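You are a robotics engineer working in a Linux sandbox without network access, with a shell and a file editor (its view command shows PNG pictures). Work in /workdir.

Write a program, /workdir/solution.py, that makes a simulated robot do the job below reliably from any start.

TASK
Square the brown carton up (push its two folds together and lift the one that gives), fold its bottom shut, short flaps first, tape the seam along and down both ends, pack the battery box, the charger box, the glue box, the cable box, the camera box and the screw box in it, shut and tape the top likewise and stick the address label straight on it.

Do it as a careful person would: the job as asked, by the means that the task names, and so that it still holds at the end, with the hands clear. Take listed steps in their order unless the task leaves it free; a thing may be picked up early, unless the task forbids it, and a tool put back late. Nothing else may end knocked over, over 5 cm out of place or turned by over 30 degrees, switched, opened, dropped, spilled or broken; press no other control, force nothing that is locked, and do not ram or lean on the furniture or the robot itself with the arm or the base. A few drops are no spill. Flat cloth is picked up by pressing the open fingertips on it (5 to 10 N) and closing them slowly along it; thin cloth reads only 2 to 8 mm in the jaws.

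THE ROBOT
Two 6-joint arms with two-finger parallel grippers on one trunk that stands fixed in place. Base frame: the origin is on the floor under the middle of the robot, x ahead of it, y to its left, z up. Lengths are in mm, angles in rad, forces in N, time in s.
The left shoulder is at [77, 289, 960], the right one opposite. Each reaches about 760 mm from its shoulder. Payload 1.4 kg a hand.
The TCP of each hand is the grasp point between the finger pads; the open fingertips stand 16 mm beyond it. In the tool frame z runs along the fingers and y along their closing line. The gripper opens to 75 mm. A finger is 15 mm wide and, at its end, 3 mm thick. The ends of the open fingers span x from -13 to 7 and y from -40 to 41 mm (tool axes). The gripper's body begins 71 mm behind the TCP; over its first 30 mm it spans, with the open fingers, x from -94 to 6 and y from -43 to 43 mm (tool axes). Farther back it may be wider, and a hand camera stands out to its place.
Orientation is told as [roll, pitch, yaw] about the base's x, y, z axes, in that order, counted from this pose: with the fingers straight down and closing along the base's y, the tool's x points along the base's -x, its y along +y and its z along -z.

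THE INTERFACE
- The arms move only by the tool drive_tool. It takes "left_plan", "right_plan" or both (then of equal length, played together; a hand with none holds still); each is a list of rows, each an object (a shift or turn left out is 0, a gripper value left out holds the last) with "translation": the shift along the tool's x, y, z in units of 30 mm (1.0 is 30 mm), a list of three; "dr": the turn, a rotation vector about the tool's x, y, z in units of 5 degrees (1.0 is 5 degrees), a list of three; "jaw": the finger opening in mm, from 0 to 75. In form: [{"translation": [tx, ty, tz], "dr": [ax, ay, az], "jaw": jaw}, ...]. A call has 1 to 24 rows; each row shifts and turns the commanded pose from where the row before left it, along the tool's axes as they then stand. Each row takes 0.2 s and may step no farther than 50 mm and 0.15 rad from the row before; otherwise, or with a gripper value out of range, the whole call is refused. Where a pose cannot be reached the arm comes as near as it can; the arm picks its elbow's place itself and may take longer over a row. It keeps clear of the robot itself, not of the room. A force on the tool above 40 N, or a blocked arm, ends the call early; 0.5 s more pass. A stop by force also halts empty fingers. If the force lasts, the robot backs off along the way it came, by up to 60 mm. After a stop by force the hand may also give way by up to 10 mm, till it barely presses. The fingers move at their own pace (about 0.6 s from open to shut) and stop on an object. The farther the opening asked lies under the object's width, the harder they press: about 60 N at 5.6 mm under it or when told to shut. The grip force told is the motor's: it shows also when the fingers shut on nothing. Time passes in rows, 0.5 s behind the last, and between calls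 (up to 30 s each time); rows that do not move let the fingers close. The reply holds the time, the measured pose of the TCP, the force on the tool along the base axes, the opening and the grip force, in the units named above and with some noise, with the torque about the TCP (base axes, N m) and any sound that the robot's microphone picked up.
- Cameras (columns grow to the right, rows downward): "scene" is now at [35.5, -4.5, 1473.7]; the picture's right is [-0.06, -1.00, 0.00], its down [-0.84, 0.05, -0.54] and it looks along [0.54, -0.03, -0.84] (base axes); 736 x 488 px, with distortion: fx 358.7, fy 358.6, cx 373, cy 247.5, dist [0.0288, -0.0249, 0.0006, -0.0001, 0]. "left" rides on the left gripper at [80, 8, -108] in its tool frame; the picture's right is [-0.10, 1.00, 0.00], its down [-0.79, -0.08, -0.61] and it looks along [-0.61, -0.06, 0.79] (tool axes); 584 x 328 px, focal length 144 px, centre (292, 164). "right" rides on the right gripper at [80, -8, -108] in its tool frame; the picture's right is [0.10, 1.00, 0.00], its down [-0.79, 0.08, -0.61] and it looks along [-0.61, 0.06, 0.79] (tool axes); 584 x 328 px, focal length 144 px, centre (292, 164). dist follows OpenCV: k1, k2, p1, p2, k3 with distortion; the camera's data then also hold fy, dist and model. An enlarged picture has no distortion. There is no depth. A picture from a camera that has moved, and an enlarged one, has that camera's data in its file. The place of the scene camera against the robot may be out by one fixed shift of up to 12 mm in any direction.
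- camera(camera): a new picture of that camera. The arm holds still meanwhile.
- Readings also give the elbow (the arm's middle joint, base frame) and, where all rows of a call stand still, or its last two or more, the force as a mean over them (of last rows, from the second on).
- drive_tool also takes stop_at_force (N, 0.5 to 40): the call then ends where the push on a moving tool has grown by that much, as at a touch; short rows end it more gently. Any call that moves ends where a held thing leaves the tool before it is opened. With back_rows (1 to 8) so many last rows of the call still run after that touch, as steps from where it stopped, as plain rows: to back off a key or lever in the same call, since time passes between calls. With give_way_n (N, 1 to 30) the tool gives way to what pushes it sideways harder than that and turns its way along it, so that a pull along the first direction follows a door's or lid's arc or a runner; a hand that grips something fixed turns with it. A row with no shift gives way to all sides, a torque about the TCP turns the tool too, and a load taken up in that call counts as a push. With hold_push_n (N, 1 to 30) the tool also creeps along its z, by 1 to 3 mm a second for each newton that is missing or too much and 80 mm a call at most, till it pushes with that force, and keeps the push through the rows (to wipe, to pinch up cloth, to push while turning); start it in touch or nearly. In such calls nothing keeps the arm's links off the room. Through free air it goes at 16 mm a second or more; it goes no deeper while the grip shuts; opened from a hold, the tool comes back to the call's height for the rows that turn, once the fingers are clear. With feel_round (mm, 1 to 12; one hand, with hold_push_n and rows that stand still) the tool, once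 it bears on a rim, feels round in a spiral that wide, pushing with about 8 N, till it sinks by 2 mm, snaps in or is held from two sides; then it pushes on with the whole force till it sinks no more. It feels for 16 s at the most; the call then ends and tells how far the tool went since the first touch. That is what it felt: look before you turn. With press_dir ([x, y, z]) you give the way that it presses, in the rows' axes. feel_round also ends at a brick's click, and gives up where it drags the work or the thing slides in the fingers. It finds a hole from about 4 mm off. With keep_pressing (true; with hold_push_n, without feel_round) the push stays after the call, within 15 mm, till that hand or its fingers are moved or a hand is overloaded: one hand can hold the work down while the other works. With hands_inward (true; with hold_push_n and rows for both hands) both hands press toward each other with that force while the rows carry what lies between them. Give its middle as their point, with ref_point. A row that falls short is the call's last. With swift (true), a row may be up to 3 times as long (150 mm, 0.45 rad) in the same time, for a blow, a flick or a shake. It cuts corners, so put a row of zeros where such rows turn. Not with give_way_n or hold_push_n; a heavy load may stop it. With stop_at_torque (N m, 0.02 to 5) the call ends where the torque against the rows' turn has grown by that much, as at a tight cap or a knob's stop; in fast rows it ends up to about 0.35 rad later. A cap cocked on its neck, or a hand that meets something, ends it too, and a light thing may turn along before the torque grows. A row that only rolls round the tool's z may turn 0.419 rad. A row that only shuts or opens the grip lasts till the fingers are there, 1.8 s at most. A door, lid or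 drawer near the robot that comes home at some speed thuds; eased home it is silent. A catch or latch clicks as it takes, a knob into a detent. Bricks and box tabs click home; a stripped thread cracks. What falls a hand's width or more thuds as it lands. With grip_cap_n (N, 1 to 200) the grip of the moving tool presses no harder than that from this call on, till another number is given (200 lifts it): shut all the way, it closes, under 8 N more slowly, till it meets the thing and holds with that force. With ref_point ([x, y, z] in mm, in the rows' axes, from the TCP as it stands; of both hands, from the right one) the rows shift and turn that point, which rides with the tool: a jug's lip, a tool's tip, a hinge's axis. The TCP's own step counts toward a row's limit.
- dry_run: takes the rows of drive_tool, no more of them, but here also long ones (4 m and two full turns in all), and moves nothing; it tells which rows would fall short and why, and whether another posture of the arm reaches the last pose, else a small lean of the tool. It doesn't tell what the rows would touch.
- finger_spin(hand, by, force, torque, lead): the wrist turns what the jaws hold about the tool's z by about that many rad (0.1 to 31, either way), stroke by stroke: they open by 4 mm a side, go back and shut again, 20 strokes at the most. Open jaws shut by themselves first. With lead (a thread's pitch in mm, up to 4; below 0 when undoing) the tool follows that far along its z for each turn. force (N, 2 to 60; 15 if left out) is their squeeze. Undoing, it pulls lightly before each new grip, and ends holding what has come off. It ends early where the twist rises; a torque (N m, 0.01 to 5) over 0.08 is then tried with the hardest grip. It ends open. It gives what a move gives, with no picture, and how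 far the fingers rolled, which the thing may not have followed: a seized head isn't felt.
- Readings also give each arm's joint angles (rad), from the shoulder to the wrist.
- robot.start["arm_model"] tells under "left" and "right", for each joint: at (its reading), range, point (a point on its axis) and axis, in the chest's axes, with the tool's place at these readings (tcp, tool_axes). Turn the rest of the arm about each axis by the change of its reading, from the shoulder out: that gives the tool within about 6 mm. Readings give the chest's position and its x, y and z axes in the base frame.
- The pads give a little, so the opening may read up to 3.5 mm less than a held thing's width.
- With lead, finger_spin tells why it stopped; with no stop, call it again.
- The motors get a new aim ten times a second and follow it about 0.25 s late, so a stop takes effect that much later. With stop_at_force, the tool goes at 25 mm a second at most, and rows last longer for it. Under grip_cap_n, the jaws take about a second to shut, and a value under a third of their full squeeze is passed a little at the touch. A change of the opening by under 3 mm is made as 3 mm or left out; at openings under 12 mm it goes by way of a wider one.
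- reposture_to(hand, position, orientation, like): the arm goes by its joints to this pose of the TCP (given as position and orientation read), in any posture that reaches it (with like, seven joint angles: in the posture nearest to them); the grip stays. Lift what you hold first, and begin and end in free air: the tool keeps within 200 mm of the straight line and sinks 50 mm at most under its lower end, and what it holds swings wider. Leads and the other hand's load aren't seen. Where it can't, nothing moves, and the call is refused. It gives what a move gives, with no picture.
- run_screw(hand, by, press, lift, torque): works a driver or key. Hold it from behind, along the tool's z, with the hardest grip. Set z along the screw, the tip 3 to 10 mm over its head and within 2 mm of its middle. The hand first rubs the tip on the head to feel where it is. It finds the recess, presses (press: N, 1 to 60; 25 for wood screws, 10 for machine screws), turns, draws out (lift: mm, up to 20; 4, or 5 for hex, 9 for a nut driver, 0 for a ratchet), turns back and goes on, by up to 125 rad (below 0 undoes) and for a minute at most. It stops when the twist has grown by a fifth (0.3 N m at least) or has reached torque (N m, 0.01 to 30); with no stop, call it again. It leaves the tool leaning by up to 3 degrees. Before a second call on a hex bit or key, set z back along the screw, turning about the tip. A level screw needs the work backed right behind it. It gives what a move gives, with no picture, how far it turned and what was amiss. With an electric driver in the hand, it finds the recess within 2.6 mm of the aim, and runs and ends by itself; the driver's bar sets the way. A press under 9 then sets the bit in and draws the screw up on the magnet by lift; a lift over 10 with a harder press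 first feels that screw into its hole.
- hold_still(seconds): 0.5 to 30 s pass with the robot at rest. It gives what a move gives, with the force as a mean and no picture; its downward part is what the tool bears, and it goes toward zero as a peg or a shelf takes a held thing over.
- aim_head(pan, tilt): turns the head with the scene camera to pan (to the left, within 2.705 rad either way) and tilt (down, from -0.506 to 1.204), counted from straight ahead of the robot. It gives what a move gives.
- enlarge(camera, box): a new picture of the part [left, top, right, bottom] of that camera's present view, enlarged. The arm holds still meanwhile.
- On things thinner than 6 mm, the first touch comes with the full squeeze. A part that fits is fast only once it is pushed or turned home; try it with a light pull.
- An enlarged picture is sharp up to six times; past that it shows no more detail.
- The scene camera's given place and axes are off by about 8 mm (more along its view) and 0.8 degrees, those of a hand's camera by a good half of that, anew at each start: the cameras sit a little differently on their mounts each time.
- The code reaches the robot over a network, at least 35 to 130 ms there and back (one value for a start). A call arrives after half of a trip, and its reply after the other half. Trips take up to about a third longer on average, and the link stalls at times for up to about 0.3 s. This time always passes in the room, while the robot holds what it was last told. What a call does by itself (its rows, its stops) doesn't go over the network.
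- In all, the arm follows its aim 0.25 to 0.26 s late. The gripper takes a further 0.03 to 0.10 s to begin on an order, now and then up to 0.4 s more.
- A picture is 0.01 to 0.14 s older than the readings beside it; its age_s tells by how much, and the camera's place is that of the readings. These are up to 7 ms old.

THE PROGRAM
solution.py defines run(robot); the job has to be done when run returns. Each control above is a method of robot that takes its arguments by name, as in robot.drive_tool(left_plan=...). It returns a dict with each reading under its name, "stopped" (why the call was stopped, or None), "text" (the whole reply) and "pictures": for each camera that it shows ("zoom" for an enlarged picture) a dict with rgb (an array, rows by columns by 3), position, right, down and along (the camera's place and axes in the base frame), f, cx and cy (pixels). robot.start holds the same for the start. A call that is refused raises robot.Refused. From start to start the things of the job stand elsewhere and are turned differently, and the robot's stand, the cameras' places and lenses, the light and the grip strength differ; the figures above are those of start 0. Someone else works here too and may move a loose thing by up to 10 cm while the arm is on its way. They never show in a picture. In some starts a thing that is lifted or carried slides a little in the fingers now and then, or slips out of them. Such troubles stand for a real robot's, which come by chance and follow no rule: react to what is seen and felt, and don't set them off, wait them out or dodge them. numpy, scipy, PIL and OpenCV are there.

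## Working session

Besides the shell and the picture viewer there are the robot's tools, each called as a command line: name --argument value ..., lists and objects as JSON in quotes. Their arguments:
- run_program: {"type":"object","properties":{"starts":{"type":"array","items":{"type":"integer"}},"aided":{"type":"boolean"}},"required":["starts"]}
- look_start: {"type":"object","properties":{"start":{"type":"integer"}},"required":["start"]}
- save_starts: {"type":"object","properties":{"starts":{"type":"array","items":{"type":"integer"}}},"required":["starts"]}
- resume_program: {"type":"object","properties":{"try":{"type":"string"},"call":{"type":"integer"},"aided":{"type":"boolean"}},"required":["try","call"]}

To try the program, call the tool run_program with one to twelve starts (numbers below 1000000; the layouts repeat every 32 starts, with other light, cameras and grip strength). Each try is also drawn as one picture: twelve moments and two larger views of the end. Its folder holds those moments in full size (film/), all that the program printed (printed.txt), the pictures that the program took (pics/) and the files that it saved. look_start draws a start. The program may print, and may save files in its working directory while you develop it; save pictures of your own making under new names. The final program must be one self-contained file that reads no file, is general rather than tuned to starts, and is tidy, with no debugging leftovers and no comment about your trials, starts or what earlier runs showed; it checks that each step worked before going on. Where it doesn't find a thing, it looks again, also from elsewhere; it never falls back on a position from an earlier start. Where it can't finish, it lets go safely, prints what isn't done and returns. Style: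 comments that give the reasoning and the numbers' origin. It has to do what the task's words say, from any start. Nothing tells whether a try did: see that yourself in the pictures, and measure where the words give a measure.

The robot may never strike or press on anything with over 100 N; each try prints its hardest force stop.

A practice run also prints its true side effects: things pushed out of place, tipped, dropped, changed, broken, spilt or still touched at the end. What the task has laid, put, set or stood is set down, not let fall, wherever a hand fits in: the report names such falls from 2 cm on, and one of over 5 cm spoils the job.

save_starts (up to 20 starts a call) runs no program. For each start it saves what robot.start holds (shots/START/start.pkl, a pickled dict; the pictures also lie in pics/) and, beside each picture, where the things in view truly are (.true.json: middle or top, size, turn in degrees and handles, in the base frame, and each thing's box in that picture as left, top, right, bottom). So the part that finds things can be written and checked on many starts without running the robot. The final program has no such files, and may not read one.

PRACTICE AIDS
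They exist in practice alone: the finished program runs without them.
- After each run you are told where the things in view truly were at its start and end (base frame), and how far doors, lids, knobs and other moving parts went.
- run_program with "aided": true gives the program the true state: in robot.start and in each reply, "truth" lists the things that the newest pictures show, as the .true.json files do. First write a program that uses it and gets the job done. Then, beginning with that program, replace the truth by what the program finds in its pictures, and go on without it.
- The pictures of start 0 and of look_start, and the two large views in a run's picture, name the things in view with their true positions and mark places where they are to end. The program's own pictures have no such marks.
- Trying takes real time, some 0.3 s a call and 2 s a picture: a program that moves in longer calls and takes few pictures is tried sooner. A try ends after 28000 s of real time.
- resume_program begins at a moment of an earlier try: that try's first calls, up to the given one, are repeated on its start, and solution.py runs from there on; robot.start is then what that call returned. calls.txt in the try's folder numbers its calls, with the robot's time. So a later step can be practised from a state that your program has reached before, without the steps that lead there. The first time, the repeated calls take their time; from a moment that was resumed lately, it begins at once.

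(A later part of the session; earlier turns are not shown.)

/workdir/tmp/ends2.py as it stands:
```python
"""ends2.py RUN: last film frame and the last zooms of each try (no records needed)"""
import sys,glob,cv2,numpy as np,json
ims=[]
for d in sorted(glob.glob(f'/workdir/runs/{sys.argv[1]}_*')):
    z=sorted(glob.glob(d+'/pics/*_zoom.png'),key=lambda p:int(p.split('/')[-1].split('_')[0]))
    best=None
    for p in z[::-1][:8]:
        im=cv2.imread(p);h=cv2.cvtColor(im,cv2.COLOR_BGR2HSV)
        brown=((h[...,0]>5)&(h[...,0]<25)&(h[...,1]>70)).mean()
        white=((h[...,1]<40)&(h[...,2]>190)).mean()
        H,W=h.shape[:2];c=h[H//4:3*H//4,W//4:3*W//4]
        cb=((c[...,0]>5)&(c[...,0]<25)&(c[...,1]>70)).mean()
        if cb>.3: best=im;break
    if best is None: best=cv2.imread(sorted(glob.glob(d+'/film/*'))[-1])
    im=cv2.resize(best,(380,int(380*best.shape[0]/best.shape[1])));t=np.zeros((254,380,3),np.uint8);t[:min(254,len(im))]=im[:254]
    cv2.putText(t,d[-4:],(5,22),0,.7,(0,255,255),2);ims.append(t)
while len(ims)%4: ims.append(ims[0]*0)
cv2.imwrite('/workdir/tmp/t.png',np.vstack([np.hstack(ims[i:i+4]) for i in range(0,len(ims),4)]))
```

View /workdir/tmp/t.png

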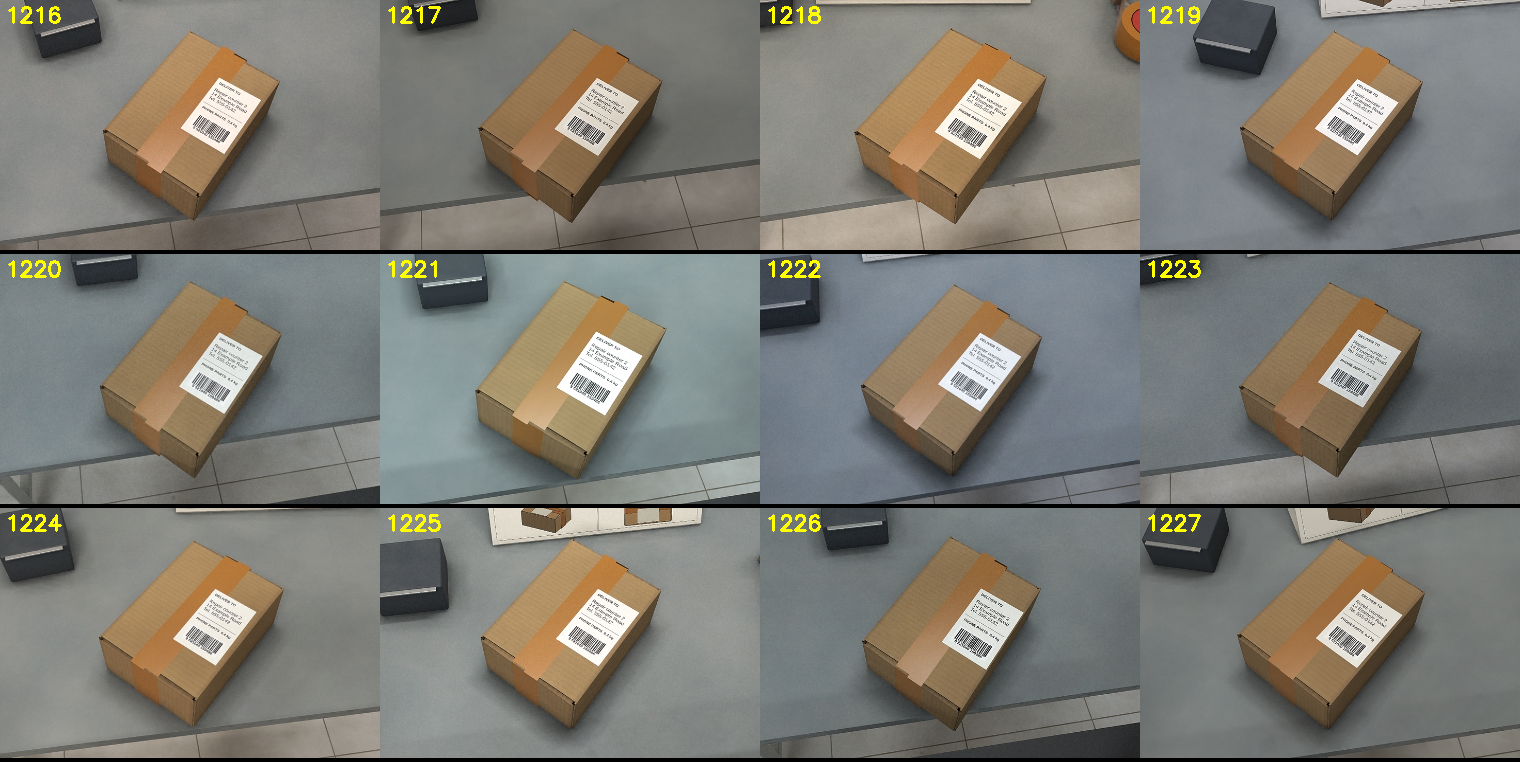

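run_program --starts '[1228,1229,1230,1231,1232,1233,1234,1235,1236,1237]'

```text
start 1228: the program ran to its end; ended at 1375 s after 801 calls; force stops 0; side effects: none; picture: runs/146_start1228/film.png
truly, at the start (base frame, mm): battery box middle [282.0, 36.0, 749.0], turned -70.0 degrees; brown carton inside top [398.0, -137.0, 828.0], turned -91.0 degrees; charger box middle [276.0, 149.0, 757.0], turned -127.0 degrees; glue box middle [397.0, 314.0, 753.0], turned -144.0 degrees; cable box middle [410.0, 71.0, 752.0], turned -25.0 degrees; camera box middle [247.0, -91.0, 751.0], turned 128.0 degrees; screw box middle [434.0, 192.0, 750.0], turned -148.0 degrees; address label middle [620.0, 85.0, 815.0], turned -100.0 degrees; brown carton left bottom flap middle [354.0, -101.0, 749.0], turned to 0.0 degrees (shut 90.0, open 0.0); brown carton front bottom flap middle [349.0, -136.0, 742.0], turned to 0.0 degrees (shut 90.0, open 0.0); brown carton back bottom flap middle [346.0, -306.0, 752.0], turned to 0.0 degrees (shut 90.0, open 0.0); brown carton left wall middle [444.0, -102.0, 749.0], turned to 2.0 degrees (shut 90.0, open 0.0); brown carton back wall middle [440.0, -307.0, 752.0], turned to 178.0 degrees (shut 90.0, open 0.0); brown carton left top flap middle [533.0, -104.0, 749.0], turned to 0.0 degrees (shut 90.0, open 0.0); brown carton front top flap middle [537.0, -139.0, 742.0], turned to 0.0 degrees (shut 90.0, open 0.0); brown carton back top flap middle [534.0, -309.0, 752.0], turned to 0.0 degrees (shut 90.0, open 0.0)
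truly, at the end (base frame, mm): brown carton middle [495.0, -47.0, 792.0], turned -48.0 degrees; address label middle [395.0, -138.0, 845.0], turned -137.0 degrees; red tape gun middle [397.0, -538.0, 769.0], turned 26.0 degrees
truly, parts that move: brown carton left bottom flap turns from 90 (shut) to 0 (open) degrees: 0 at the start, -0.1 to 159.7 on the way, 89.7 at the end; brown carton front bottom flap turns from 90 (shut) to 0 (open) degrees: 0 at the start, -0.1 to 90.4 on the way, 90 at the end; brown carton back bottom flap turns from 90 (shut) to 0 (open) degrees: 0 at the start, 0 to 90.4 on the way, 90 at the end; brown carton left wall turns from 90 (shut) to 0 (open) degrees: 2 at the start, 2 to 92.8 on the way, 88.2 at the end; brown carton back wall turns from 90 (shut) to 0 (open) degrees: 178 at the start, 45 to 178 on the way, 91.8 at the end; brown carton left top flap turns from 90 (shut) to 0 (open) degrees: 0 at the start, -0.6 to 165.2 on the way, 97.8 at the end; brown carton front top flap turns from 90 (shut) to 0 (open) degrees: 0 at the start, -1.5 to 90.5 on the way, 90.2 at the end; brown carton back top flap turns from 90 (shut) to 0 (open) degrees: 0 at the start, -2.4 to 90.3 on the way, 90.1 at the end
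make room: a move was cut short (stopped in row 4 (left hand): the held thing left the tool; the commanded pose is now the measured one)
the charger has slipped out
make room: a move was cut short (stopped in row 12 (left hand): the held thing left the tool; the commanded pose is now the measured one)
the charger has slipped out
The parcel is packed, taped and labelled.

start 1229: the program ran to its end; ended at 1611 s after 875 calls; force stops 0; side effects: none; picture: runs/146_start1229/film.png
truly, at the start (base frame, mm): brown carton middle [492.0, -318.0, 742.0], turned -87.0 degrees; battery box middle [324.0, -95.0, 749.0], turned 121.0 degrees; brown carton inside top [447.0, -321.0, 828.0], turned -87.0 degrees; charger box middle [303.0, 120.0, 757.0], turned 20.0 degrees; glue box middle [438.0, 194.0, 753.0], turned 56.0 degrees; cable box middle [488.0, -93.0, 752.0], turned 176.0 degrees; camera box middle [536.0, 166.0, 751.0], turned 54.0 degrees; screw box middle [537.0, 76.0, 750.0], turned -118.0 degrees; address label middle [615.0, 0.0, 815.0], turned -90.0 degrees; brown carton left bottom flap middle [400.0, -288.0, 749.0], turned to 0.0 degrees (shut 90.0, open 0.0); brown carton front bottom flap middle [398.0, -324.0, 742.0], turned to 0.0 degrees (shut 90.0, open 0.0); brown carton left wall middle [490.0, -283.0, 749.0], turned to 2.0 degrees (shut 90.0, open 0.0); brown carton back bottom flap middle [407.0, -493.0, 752.0], turned to 0.0 degrees (shut 90.0, open 0.0); brown carton left top flap middle [579.0, -278.0, 749.0], turned to 0.0 degrees (shut 90.0, open 0.0); brown carton front top flap middle [585.0, -313.0, 742.0], turned to 0.0 degrees (shut 90.0, open 0.0); brown carton back wall middle [501.0, -488.0,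 752.0], turned to 178.0 degrees (shut 90.0, open 0.0)
truly, at the end (base frame, mm): brown carton middle [440.0, -93.0, 792.0], turned -44.0 degrees; address label middle [348.0, -189.0, 846.0], turned -133.0 degrees; brown carton back wall middle [324.0, -222.0, 792.0], turned to 92.3 degrees (shut 90.0, open 0.0); red tape gun middle [442.0, -716.0, 769.0], turned -4.0 degrees; brown carton back top flap middle [354.0, -191.0, 843.0], turned to 90.1 degrees (shut 90.0, open 0.0)
truly, parts that move: brown carton left bottom flap turns from 90 (shut) to 0 (open) degrees: 0 at the start, -1.4 to 156.8 on the way, 89.7 at the end; brown carton front bottom flap turns from 90 (shut) to 0 (open) degrees: 0 at the start, -0.6 to 90.4 on the way, 90 at the end; brown carton left wall turns from 90 (shut) to 0 (open) degrees: 2 at the start, 2 to 93.3 on the way, 87.7 at the end; brown carton back bottom flap turns from 90 (shut) to 0 (open) degrees: 0 at the start, -0.5 to 90.4 on the way, 90 at the end; brown carton left top flap turns from 90 (shut) to 0 (open) degrees: 0 at the start, 0 to 161.6 on the way, 95.7 at the end; brown carton front top flap turns from 90 (shut) to 0 (open) degrees: 0 at the start, -0.4 to 90.4 on the way, 90.2 at the end; brown carton back wall turns from 90 (shut) to 0 (open) degrees: 178 at the start, 45 to 178 on the way, 92.3 at the end; brown carton back top flap turns from 90 (shut) to 0 (open) degrees: 0 at the start, 0 to 90.3 on the way, 90.1 at the end
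square the carton up: the right fold did not give
The parcel is packed, taped and labelled.

start 1230: the program ran to its end; ended at 1485 s after 849 calls; force stops 0; side effects: none; picture: runs/146_start1230/film.png
truly, at the start (base frame, mm): brown carton middle [390.0, -205.0, 742.0], turned -90.0 degrees; battery box middle [285.0, -15.0, 749.0], turned 2.0 degrees; brown carton inside top [345.0, -205.0, 828.0], turned -90.0 degrees; charger box middle [240.0, 65.0, 757.0], turned -93.0 degrees; glue box middle [343.0, 63.0, 753.0], turned 13.0 degrees; cable box middle [415.0, -15.0, 752.0], turned -2.0 degrees; camera box middle [421.0, 141.0, 751.0], turned 111.0 degrees; screw box middle [286.0, 201.0, 750.0], turned 6.0 degrees; address label middle [565.0, 50.0, 815.0], turned -90.0 degrees; brown carton front bottom flap middle [296.0, -205.0, 742.0], turned to 0.0 degrees (shut 90.0, open 0.0); brown carton left bottom flap middle [300.0, -170.0, 749.0], turned to 0.0 degrees (shut 90.0, open 0.0); brown carton back bottom flap middle [296.0, -375.0, 752.0], turned to 0.0 degrees (shut 90.0, open 0.0); brown carton left wall middle [390.0, -170.0, 749.0], turned to 2.0 degrees (shut 90.0, open 0.0); brown carton back wall middle [390.0, -375.0, 752.0], turned to 178.0 degrees (shut 90.0, open 0.0); brown carton front top flap middle [484.0, -205.0, 742.0], turned to 0.0 degrees (shut 90.0, open 0.0); brown carton left top flap middle [480.0, -170.0, 749.0], turned to 0.0 degrees (shut 90.0, open 0.0)
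truly, at the end (base frame, mm): brown carton middle [520.0, -110.0, 792.0], turned -59.0 degrees; address label middle [405.0, -185.0, 845.0], turned -149.0 degrees; red tape gun middle [395.0, -666.0, 769.0], turned -5.0 degrees; brown carton back wall middle [370.0, -198.0, 792.0], turned to 89.7 degrees (shut 90.0, open 0.0)
truly, parts that move: brown carton front bottom flap turns from 90 (shut) to 0 (open) degrees: 0 at the start, -2.2 to 90.5 on the way, 90 at the end; brown carton left bottom flap turns from 90 (shut) to 0 (open) degrees: 0 at the start, -1.2 to 161.3 on the way, 89.7 at the end; brown carton back bottom flap turns from 90 (shut) to 0 (open) degrees: 0 at the start, -2.5 to 90.5 on the way, 90 at the end; brown carton left wall turns from 90 (shut) to 0 (open) degrees: 2 at the start, 2 to 93 on the way, 90.3 at the end; brown carton back wall turns from 90 (shut) to 0 (open) degrees: 178 at the start, 45 to 178 on the way, 89.7 at the end; brown carton front top flap turns from 90 (shut) to 0 (open) degrees: 0 at the start, 0 to 90.4 on the way, 90.3 at the end; brown carton left top flap turns from 90 (shut) to 0 (open) degrees: 0 at the start, 0 to 156.8 on the way, 92.6 at the end; brown carton back top flap turns from 90 (shut) to 0 (open) degrees: 0 at the start, 0 to 90.4 on the way, 90.1 at the end
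make room: a move was cut short (stopped in row 4 (left hand): the held thing left the tool; the commanded pose is now the measured one)
the glue has slipped out
pack the camera box: the carton is not where it was
The parcel is packed, taped and labelled.

start 1231: the program ran to its end; ended at 1570 s after 881 calls; force stops 0; side effects: none; picture: runs/146_start1231/film.png
truly, at the start (base frame, mm): brown carton middle [495.0, -231.0, 742.0], turned -76.0 degrees; battery box middle [428.0, 159.0, 749.0], turned 4.0 degrees; brown carton inside top [452.0, -242.0, 828.0], turned -76.0 degrees; charger box middle [525.0, 56.0, 757.0], turned 91.0 degrees; glue box middle [490.0, 362.0, 753.0], turned -143.0 degrees; cable box middle [618.0, 113.0, 752.0], turned -106.0 degrees; camera box middle [493.0, 264.0, 751.0], turned -168.0 degrees; screw box middle [611.0, -43.0, 750.0], turned -157.0 degrees; address label middle [596.0, 263.0, 815.0], turned -95.0 degrees; brown carton left bottom flap middle [399.0, -219.0, 749.0], turned to 0.0 degrees (shut 90.0, open 0.0); brown carton front bottom flap middle [404.0, -254.0, 742.0], turned to 0.0 degrees (shut 90.0, open 0.0); brown carton left wall middle [486.0, -197.0, 749.0], turned to 2.0 degrees (shut 90.0, open 0.0); brown carton left top flap middle [573.0, -175.0, 749.0], turned to 0.0 degrees (shut 90.0, open 0.0); brown carton back bottom flap middle [446.0, -419.0, 752.0], turned to 0.0 degrees (shut 90.0, open 0.0); brown carton back wall middle [537.0, -396.0, 752.0], turned to 178.0 degrees (shut 90.0, open 0.0); brown carton back top flap middle [628.0, -373.0, 752.0], turned to 0.0 degrees (shut 90.0, open 0.0)
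truly, at the end (base frame, mm): brown carton middle [502.0, -33.0, 792.0], turned -44.0 degrees; address label middle [414.0, -138.0, 845.0], turned -135.0 degrees
truly, parts that move: brown carton left bottom flap turns from 90 (shut) to 0 (open) degrees: 0 at the start, -2.1 to 157.8 on the way, 89.7 at the end; brown carton front bottom flap turns from 90 (shut) to 0 (open) degrees: 0 at the start, -1.7 to 90.5 on the way, 90 at the end; brown carton left wall turns from 90 (shut) to 0 (open) degrees: 2 at the start, 2 to 93.5 on the way, 91.7 at the end; brown carton left top flap turns from 90 (shut) to 0 (open) degrees: 0 at the start, -0.1 to 152.9 on the way, 90.4 at the end; brown carton back bottom flap turns from 90 (shut) to 0 (open) degrees: 0 at the start, -1.9 to 90.4 on the way, 90 at the end; brown carton back wall turns from 90 (shut) to 0 (open) degrees: 178 at the start, 45 to 178 on the way, 88.3 at the end; brown carton back top flap turns from 90 (shut) to 0 (open) degrees: 0 at the start, 0 to 90.3 on the way, 90.1 at the end; brown carton front top flap turns from 90 (shut) to 0 (open) degrees: 0 at the start, -1.4 to 90.4 on the way, 90.3 at the end
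square the carton up: the right hand cannot reach [ 450. -543.  783.]
square the carton up: the right hand cannot reach [ 453. -545.  783.]
The parcel is packed, taped and labelled.

start 1232: the program ran to its end; ended at 1526 s after 876 calls; force stops 0; side effects: none; picture: runs/146_start1232/film.png
truly, at the start (base frame, mm): brown carton middle [472.0, -89.0, 742.0], turned -79.0 degrees; battery box middle [499.0, 136.0, 749.0], turned -145.0 degrees; brown carton inside top [429.0, -98.0, 828.0], turned -79.0 degrees; charger box middle [501.0, 250.0, 757.0], turned -119.0 degrees; glue box middle [520.0, 388.0, 753.0], turned -87.0 degrees; cable box middle [605.0, 242.0, 752.0], turned -1.0 degrees; camera box middle [602.0, 405.0, 751.0], turned -20.0 degrees; screw box middle [403.0, 315.0, 750.0], turned -59.0 degrees; address label middle [754.0, 227.0, 815.0], turned -60.0 degrees; brown carton left bottom flap middle [377.0, -72.0, 749.0], turned to 0.0 degrees (shut 90.0, open 0.0); brown carton front bottom flap middle [380.0, -107.0, 742.0], turned to 0.0 degrees (shut 90.0, open 0.0); brown carton left wall middle [466.0, -54.0, 749.0], turned to 2.0 degrees (shut 90.0, open 0.0); brown carton back bottom flap middle [414.0, -274.0, 752.0], turned to 0.0 degrees (shut 90.0, open 0.0); brown carton left top flap middle [554.0, -37.0, 749.0], turned to 0.0 degrees (shut 90.0, open 0.0); brown carton back wall middle [506.0, -256.0, 752.0], turned to 178.0 degrees (shut 90.0, open 0.0); brown carton back top flap middle [598.0, -237.0, 752.0], turned to 0.0 degrees (shut 90.0, open 0.0)
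truly, at the end (base frame, mm): brown carton middle [484.0, -44.0, 792.0], turned -45.0 degrees; address label middle [389.0, -142.0, 845.0], turned -135.0 degrees
truly, parts that move: brown carton left bottom flap turns from 90 (shut) to 0 (open) degrees: 0 at the start, 0 to 151.2 on the way, 89.7 at the end; brown carton front bottom flap turns from 90 (shut) to 0 (open) degrees: 0 at the start, -0.1 to 90.3 on the way, 90 at the end; brown carton left wall turns from 90 (shut) to 0 (open) degrees: 2 at the start, 2 to 92.9 on the way, 91 at the end; brown carton back bottom flap turns from 90 (shut) to 0 (open) degrees: 0 at the start, 0 to 90.3 on the way, 90 at the end; brown carton left top flap turns from 90 (shut) to 0 (open) degrees: 0 at the start, -0.1 to 156.3 on the way, 92.2 at the end; brown carton back wall turns from 90 (shut) to 0 (open) degrees: 178 at the start, 45 to 178 on the way, 89 at the end; brown carton back top flap turns from 90 (shut) to 0 (open) degrees: 0 at the start, 0 to 90.4 on the way, 90.2 at the end; brown carton front top flap turns from 90 (shut) to 0 (open) degrees: 0 at the start, -1.4 to 90.3 on the way, 90.3 at the end
square the carton up: the right fold did not give
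square the carton up: the right fold did not give
The parcel is packed, taped and labelled.

start 1233: the program ran to its end; ended at 1303 s after 760 calls; force stops 0; side effects: none; picture: runs/146_start1233/film.png
truly, at the start (base frame, mm): battery box middle [440.0, 125.0, 749.0], turned -5.0 degrees; brown carton inside top [478.0, -110.0, 828.0], turned -105.0 degrees; charger box middle [372.0, 358.0, 757.0], turned 110.0 degrees; glue box middle [646.0, 340.0, 753.0], turned 147.0 degrees; cable box middle [500.0, 373.0, 752.0], turned -43.0 degrees; camera box middle [488.0, 252.0, 751.0], turned -101.0 degrees; screw box middle [588.0, 140.0, 750.0], turned -66.0 degrees; address label middle [699.0, 166.0, 815.0], turned -111.0 degrees; brown carton front bottom flap middle [431.0, -97.0, 742.0], turned to 0.0 degrees (shut 90.0, open 0.0); brown carton left bottom flap middle [444.0, -64.0, 749.0], turned to 0.0 degrees (shut 90.0, open 0.0); brown carton back bottom flap middle [386.0, -261.0, 752.0], turned to 0.0 degrees (shut 90.0, open 0.0); brown carton left wall middle [531.0, -88.0, 749.0], turned to 2.0 degrees (shut 90.0, open 0.0); brown carton back wall middle [476.0, -286.0, 752.0], turned to 178.0 degrees (shut 90.0, open 0.0); brown carton left top flap middle [617.0, -112.0, 749.0], turned to 0.0 degrees (shut 90.0, open 0.0); brown carton back top flap middle [566.0, -311.0, 752.0], turned to 0.0 degrees (shut 90.0, open 0.0); label feeder middle [723.0, 157.0, 777.0], turned -111.0 degrees
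truly, at the end (base frame, mm): brown carton middle [514.0, -19.0, 792.0], turned -44.0 degrees; address label middle [425.0, -113.0, 845.0], turned -134.0 degrees
truly, parts that move: brown carton front bottom flap turns from 90 (shut) to 0 (open) degrees: 0 at the start, -0.1 to 90.6 on the way, 90 at the end; brown carton left bottom flap turns from 90 (shut) to 0 (open) degrees: 0 at the start, 0 to 158.3 on the way, 89.7 at the end; brown carton back bottom flap turns from 90 (shut) to 0 (open) degrees: 0 at the start, 0 to 90.5 on the way, 90 at the end; brown carton left wall turns from 90 (shut) to 0 (open) degrees: 2 at the start, 2 to 92.9 on the way, 90.1 at the end; brown carton back wall turns from 90 (shut) to 0 (open) degrees: 178 at the start, 45 to 178 on the way, 89.9 at the end; brown carton left top flap turns from 90 (shut) to 0 (open) degrees: 0 at the start, 0 to 159.5 on the way, 94.4 at the end; brown carton back top flap turns from 90 (shut) to 0 (open) degrees: 0 at the start, -0.1 to 90.5 on the way, 90.4 at the end; brown carton right bottom flap turns from 90 (shut) to 0 (open) degrees: -0 at the start, -0 to 153.3 on the way, 89.7 at the end
The parcel is packed, taped and labelled.

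start 1234: the program ran to its end; ended at 1582 s after 885 calls; force stops 0; side effects: none; picture: runs/146_start1234/film.png
truly, at the start (base frame, mm): brown carton middle [364.0, -332.0, 742.0], turned -91.0 degrees; battery box middle [304.0, -118.0, 749.0], turned 38.0 degrees; brown carton inside top [320.0, -331.0, 828.0], turned -91.0 degrees; charger box middle [377.0, 21.0, 757.0], turned 16.0 degrees; glue box middle [275.0, 40.0, 753.0], turned 54.0 degrees; cable box middle [442.0, -74.0, 752.0], turned -14.0 degrees; camera box middle [328.0, 143.0, 751.0], turned 112.0 degrees; screw box middle [482.0, 42.0, 750.0], turned -46.0 degrees; address label middle [581.0, 20.0, 815.0], turned -90.0 degrees; brown carton left bottom flap middle [275.0, -295.0, 749.0], turned to 0.0 degrees (shut 90.0, open 0.0); brown carton left wall middle [365.0, -297.0, 749.0], turned to 2.0 degrees (shut 90.0, open 0.0); brown carton front bottom flap middle [271.0, -330.0, 742.0], turned to 0.0 degrees (shut 90.0, open 0.0); brown carton left top flap middle [455.0, -299.0, 749.0], turned to 0.0 degrees (shut 90.0, open 0.0); brown carton front top flap middle [458.0, -335.0, 742.0], turned to 0.0 degrees (shut 90.0, open 0.0); brown carton back bottom flap middle [267.0, -500.0, 752.0], turned to 0.0 degrees (shut 90.0, open 0.0); brown carton back wall middle [360.0, -502.0, 752.0], turned to 178.0 degrees (shut 90.0, open 0.0)
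truly, at the end (base frame, mm): brown carton middle [512.0, -103.0, 792.0], turned -60.0 degrees; address label middle [401.0, -175.0, 845.0], turned -150.0 degrees; red tape gun middle [429.0, -678.0, 769.0], turned -8.0 degrees
truly, parts that move: brown carton left bottom flap turns from 90 (shut) to 0 (open) degrees: 0 at the start, -1.3 to 159.4 on the way, 89.7 at the end; brown carton left wall turns from 90 (shut) to 0 (open) degrees: 2 at the start, 2 to 93 on the way, 89.8 at the end; brown carton front bottom flap turns from 90 (shut) to 0 (open) degrees: 0 at the start, -2.7 to 90.6 on the way, 90 at the end; brown carton left top flap turns from 90 (shut) to 0 (open) degrees: 0 at the start, 0 to 156 on the way, 92.3 at the end; brown carton front top flap turns from 90 (shut) to 0 (open) degrees: 0 at the start, -0.7 to 90.4 on the way, 90.3 at the end; brown carton back bottom flap turns from 90 (shut) to 0 (open) degrees: 0 at the start, -3.2 to 90.6 on the way, 90 at the end; brown carton back wall turns from 90 (shut) to 0 (open) degrees: 178 at the start, 45 to 178 on the way, 90.2 at the end; brown carton back top flap turns from 90 (shut) to 0 (open) degrees: 0 at the start, 0 to 90.4 on the way, 90.2 at the end
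make room: a move was cut short (stopped in row 8 (left hand): the held thing left the tool; the commanded pose is now the measured one)
the battery has slipped out
tape the top: a move was cut short (stopped in row 6 (right hand): the held thing left the tool; the commanded pose is now the measured one)
the gun has slipped out
The parcel is packed, taped and labelled.

start 1235: the program ran to its end; ended at 1255 s after 702 calls; force stops 0; side effects: none; picture: runs/146_start1235/film.png
truly, at the start (base frame, mm): battery box middle [333.0, 139.0, 749.0], turned -29.0 degrees; brown carton inside top [439.0, -35.0, 828.0], turned -75.0 degrees; charger box middle [343.0, 254.0, 757.0], turned -23.0 degrees; glue box middle [514.0, 265.0, 753.0], turned 80.0 degrees; cable box middle [320.0, 376.0, 752.0], turned -53.0 degrees; camera box middle [673.0, 101.0, 751.0], turned -119.0 degrees; screw box middle [440.0, 265.0, 750.0], turned 91.0 degrees; address label middle [633.0, 225.0, 815.0], turned -80.0 degrees; brown carton left bottom flap middle [386.0, -13.0, 749.0], turned to 0.0 degrees (shut 90.0, open 0.0); brown carton front bottom flap middle [391.0, -48.0, 742.0], turned to 0.0 degrees (shut 90.0, open 0.0); brown carton left wall middle [473.0, 11.0, 749.0], turned to 2.0 degrees (shut 90.0, open 0.0); brown carton back bottom flap middle [436.0, -211.0, 752.0], turned to 0.0 degrees (shut 90.0, open 0.0); brown carton back wall middle [526.0, -187.0, 752.0], turned to 178.0 degrees (shut 90.0, open 0.0); brown carton left top flap middle [560.0, 34.0, 749.0], turned to 0.0 degrees (shut 90.0, open 0.0); label feeder middle [659.0, 230.0, 777.0], turned -80.0 degrees; brown carton back top flap middle [617.0, -162.0, 752.0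], turned to 0.0 degrees (shut 90.0, open 0.0)
truly, at the end (base frame, mm): brown carton middle [499.0, -34.0, 792.0], turned -46.0 degrees; address label middle [406.0, -126.0, 845.0], turned -136.0 degrees
truly, parts that move: brown carton left bottom flap turns from 90 (shut) to 0 (open) degrees: 0 at the start, -0.6 to 162.9 on the way, 89.7 at the end; brown carton front bottom flap turns from 90 (shut) to 0 (open) degrees: 0 at the start, -2 to 90.4 on the way, 90 at the end; brown carton left wall turns from 90 (shut) to 0 (open) degrees: 2 at the start, 2 to 93 on the way, 91.5 at the end; brown carton back bottom flap turns from 90 (shut) to 0 (open) degrees: 0 at the start, -1.8 to 90.5 on the way, 90 at the end; brown carton back wall turns from 90 (shut) to 0 (open) degrees: 178 at the start, 45 to 178 on the way, 88.5 at the end; brown carton left top flap turns from 90 (shut) to 0 (open) degrees: 0 at the start, 0 to 156.4 on the way, 92.5 at the end; brown carton back top flap turns from 90 (shut) to 0 (open) degrees: 0 at the start, -0.3 to 90.4 on the way, 90.2 at the end; brown carton front top flap turns from 90 (shut) to 0 (open) degrees: 0 at the start, -1.5 to 90.4 on the way, 90.3 at the end
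The parcel is packed, taped and labelled.

start 1236: the program ran to its end; ended at 1651 s after 928 calls; force stops 0; side effects: none; picture: runs/146_start1236/film.png
truly, at the start (base frame, mm): brown carton middle [395.0, -302.0, 742.0], turned -9.0 degrees; battery box middle [323.0, -38.0, 749.0], turned -24.0 degrees; brown carton inside top [389.0, -346.0, 828.0], turned -9.0 degrees; charger box middle [346.0, 79.0, 757.0], turned -108.0 degrees; glue box middle [499.0, 49.0, 753.0], turned -120.0 degrees; cable box middle [452.0, -96.0, 752.0], turned 103.0 degrees; camera box middle [543.0, -86.0, 751.0], turned -55.0 degrees; screw box middle [578.0, 164.0, 750.0], turned -51.0 degrees; address label middle [633.0, -51.0, 815.0], turned -83.0 degrees; brown carton left wall middle [361.0, -297.0, 749.0], turned to 2.0 degrees (shut 90.0, open 0.0); brown carton left top flap middle [375.0, -208.0, 749.0], turned to 0.0 degrees (shut 90.0, open 0.0); brown carton front top flap middle [410.0, -209.0, 742.0], turned to 0.0 degrees (shut 90.0, open 0.0); brown carton left bottom flap middle [347.0, -385.0, 749.0], turned to 0.0 degrees (shut 90.0, open 0.0); brown carton front bottom flap middle [381.0, -395.0, 742.0], turned to 0.0 degrees (shut 90.0, open 0.0); brown carton back wall middle [563.0, -328.0, 752.0], turned to 178.0 degrees (shut 90.0, open 0.0); brown carton back top flap middle [578.0, -235.0, 752.0], turned to 0.0 degrees (shut 90.0, open 0.0)
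truly, at the end (base frame, mm): brown carton middle [428.0, -155.0, 792.0], turned -43.0 degrees; address label middle [343.0, -254.0, 845.0], turned -132.0 degrees; brown carton back wall middle [306.0, -278.0, 792.0], turned to 88.0 degrees (shut 90.0, open 0.0); brown carton back top flap middle [335.0, -247.0, 843.0], turned to 90.1 degrees (shut 90.0, open 0.0); brown carton right top flap middle [426.0, -269.0, 836.0], turned to 93.8 degrees (shut 90.0, open 0.0); brown carton left top flap middle [308.0, -164.0, 839.0], turned to 90.1 degrees (shut 90.0, open 0.0); brown carton right wall middle [457.0, -299.0, 792.0], turned to 92.0 degrees (shut 90.0, open 0.0)
truly, parts that move: brown carton left wall turns from 90 (shut) to 0 (open) degrees: 2 at the start, 2 to 93.2 on the way, 92 at the end; brown carton left top flap turns from 90 (shut) to 0 (open) degrees: 0 at the start, -1.4 to 151.8 on the way, 90.1 at the end; brown carton front top flap turns from 90 (shut) to 0 (open) degrees: 0 at the start, -1.5 to 90.4 on the way, 90.3 at the end; brown carton left bottom flap turns from 90 (shut) to 0 (open) degrees: 0 at the start, -0.9 to 156.8 on the way, 89.7 at the end; brown carton front bottom flap turns from 90 (shut) to 0 (open) degrees: 0 at the start, -0.1 to 90.4 on the way, 90 at the end; brown carton back wall turns from 90 (shut) to 0 (open) degrees: 178 at the start, 45 to 178 on the way, 88 at the end; brown carton back top flap turns from 90 (shut) to 0 (open) degrees: 0 at the start, -0.3 to 90.3 on the way, 90.1 at the end; brown carton right top flap turns from 90 (shut) to 0 (open) degrees: -0 at the start, -0 to 158.8 on the way, 93.8 at the end
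The parcel is packed, taped and labelled.

start 1237: the program ran to its end; ended at 1340 s after 767 calls; force stops 0; side effects: none; picture: runs/146_start1237/film.png
truly, at the start (base frame, mm): brown carton middle [437.0, -212.0, 742.0], turned -85.0 degrees; battery box middle [446.0, 323.0, 749.0], turned 21.0 degrees; brown carton inside top [393.0, -216.0, 828.0], turned -85.0 degrees; charger box middle [381.0, 109.0, 757.0], turned 30.0 degrees; glue box middle [269.0, 248.0, 753.0], turned -77.0 degrees; cable box middle [470.0, 202.0, 752.0], turned 80.0 degrees; camera box middle [277.0, -26.0, 751.0], turned 117.0 degrees; screw box middle [425.0, 12.0, 750.0], turned -100.0 degrees; address label middle [578.0, 50.0, 815.0], turned -88.0 degrees; brown carton left bottom flap middle [345.0, -185.0, 749.0], turned to 0.0 degrees (shut 90.0, open 0.0); brown carton front bottom flap middle [344.0, -220.0, 742.0], turned to 0.0 degrees (shut 90.0, open 0.0); brown carton left wall middle [435.0, -177.0, 749.0], turned to 2.0 degrees (shut 90.0, open 0.0); brown carton left top flap middle [524.0, -170.0, 749.0], turned to 0.0 degrees (shut 90.0, open 0.0); brown carton back bottom flap middle [358.0, -389.0, 752.0], turned to 0.0 degrees (shut 90.0, open 0.0); label feeder middle [604.0, 51.0, 777.0], turned -88.0 degrees; brown carton back wall middle [451.0, -382.0, 752.0], turned to 178.0 degrees (shut 90.0, open 0.0)
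truly, at the end (base frame, mm): brown carton middle [496.0, -100.0, 792.0], turned -59.0 degrees; address label middle [385.0, -173.0, 845.0], turned -148.0 degrees; red tape gun middle [382.0, -568.0, 769.0], turned -6.0 degrees
truly, parts that move: brown carton left bottom flap turns from 90 (shut) to 0 (open) degrees: 0 at the start, -0.5 to 152.1 on the way, 89.7 at the end; brown carton front bottom flap turns from 90 (shut) to 0 (open) degrees: 0 at the start, -1.6 to 90.3 on the way, 90 at the end; brown carton left wall turns from 90 (shut) to 0 (open) degrees: 2 at the start, 2 to 92.9 on the way, 91.6 at the end; brown carton left top flap turns from 90 (shut) to 0 (open) degrees: 0 at the start, -1.4 to 154.1 on the way, 91 at the end; brown carton back bottom flap turns from 90 (shut) to 0 (open) degrees: 0 at the start, -1.9 to 90.4 on the way, 90 at the end; brown carton back wall turns from 90 (shut) to 0 (open) degrees: 178 at the start, 45 to 178 on the way, 88.4 at the end; brown carton back top flap turns from 90 (shut) to 0 (open) degrees: 0 at the start, -0.2 to 90.3 on the way, 90.1 at the end; brown carton front top flap turns from 90 (shut) to 0 (open) degrees: 0 at the start, -0.3 to 90.4 on the way, 90.3 at the end
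The parcel is packed, taped and labelled.
```

```bash
cd /workdir && python3 tmp/ends2.py 146
```

```text
(no output)
```

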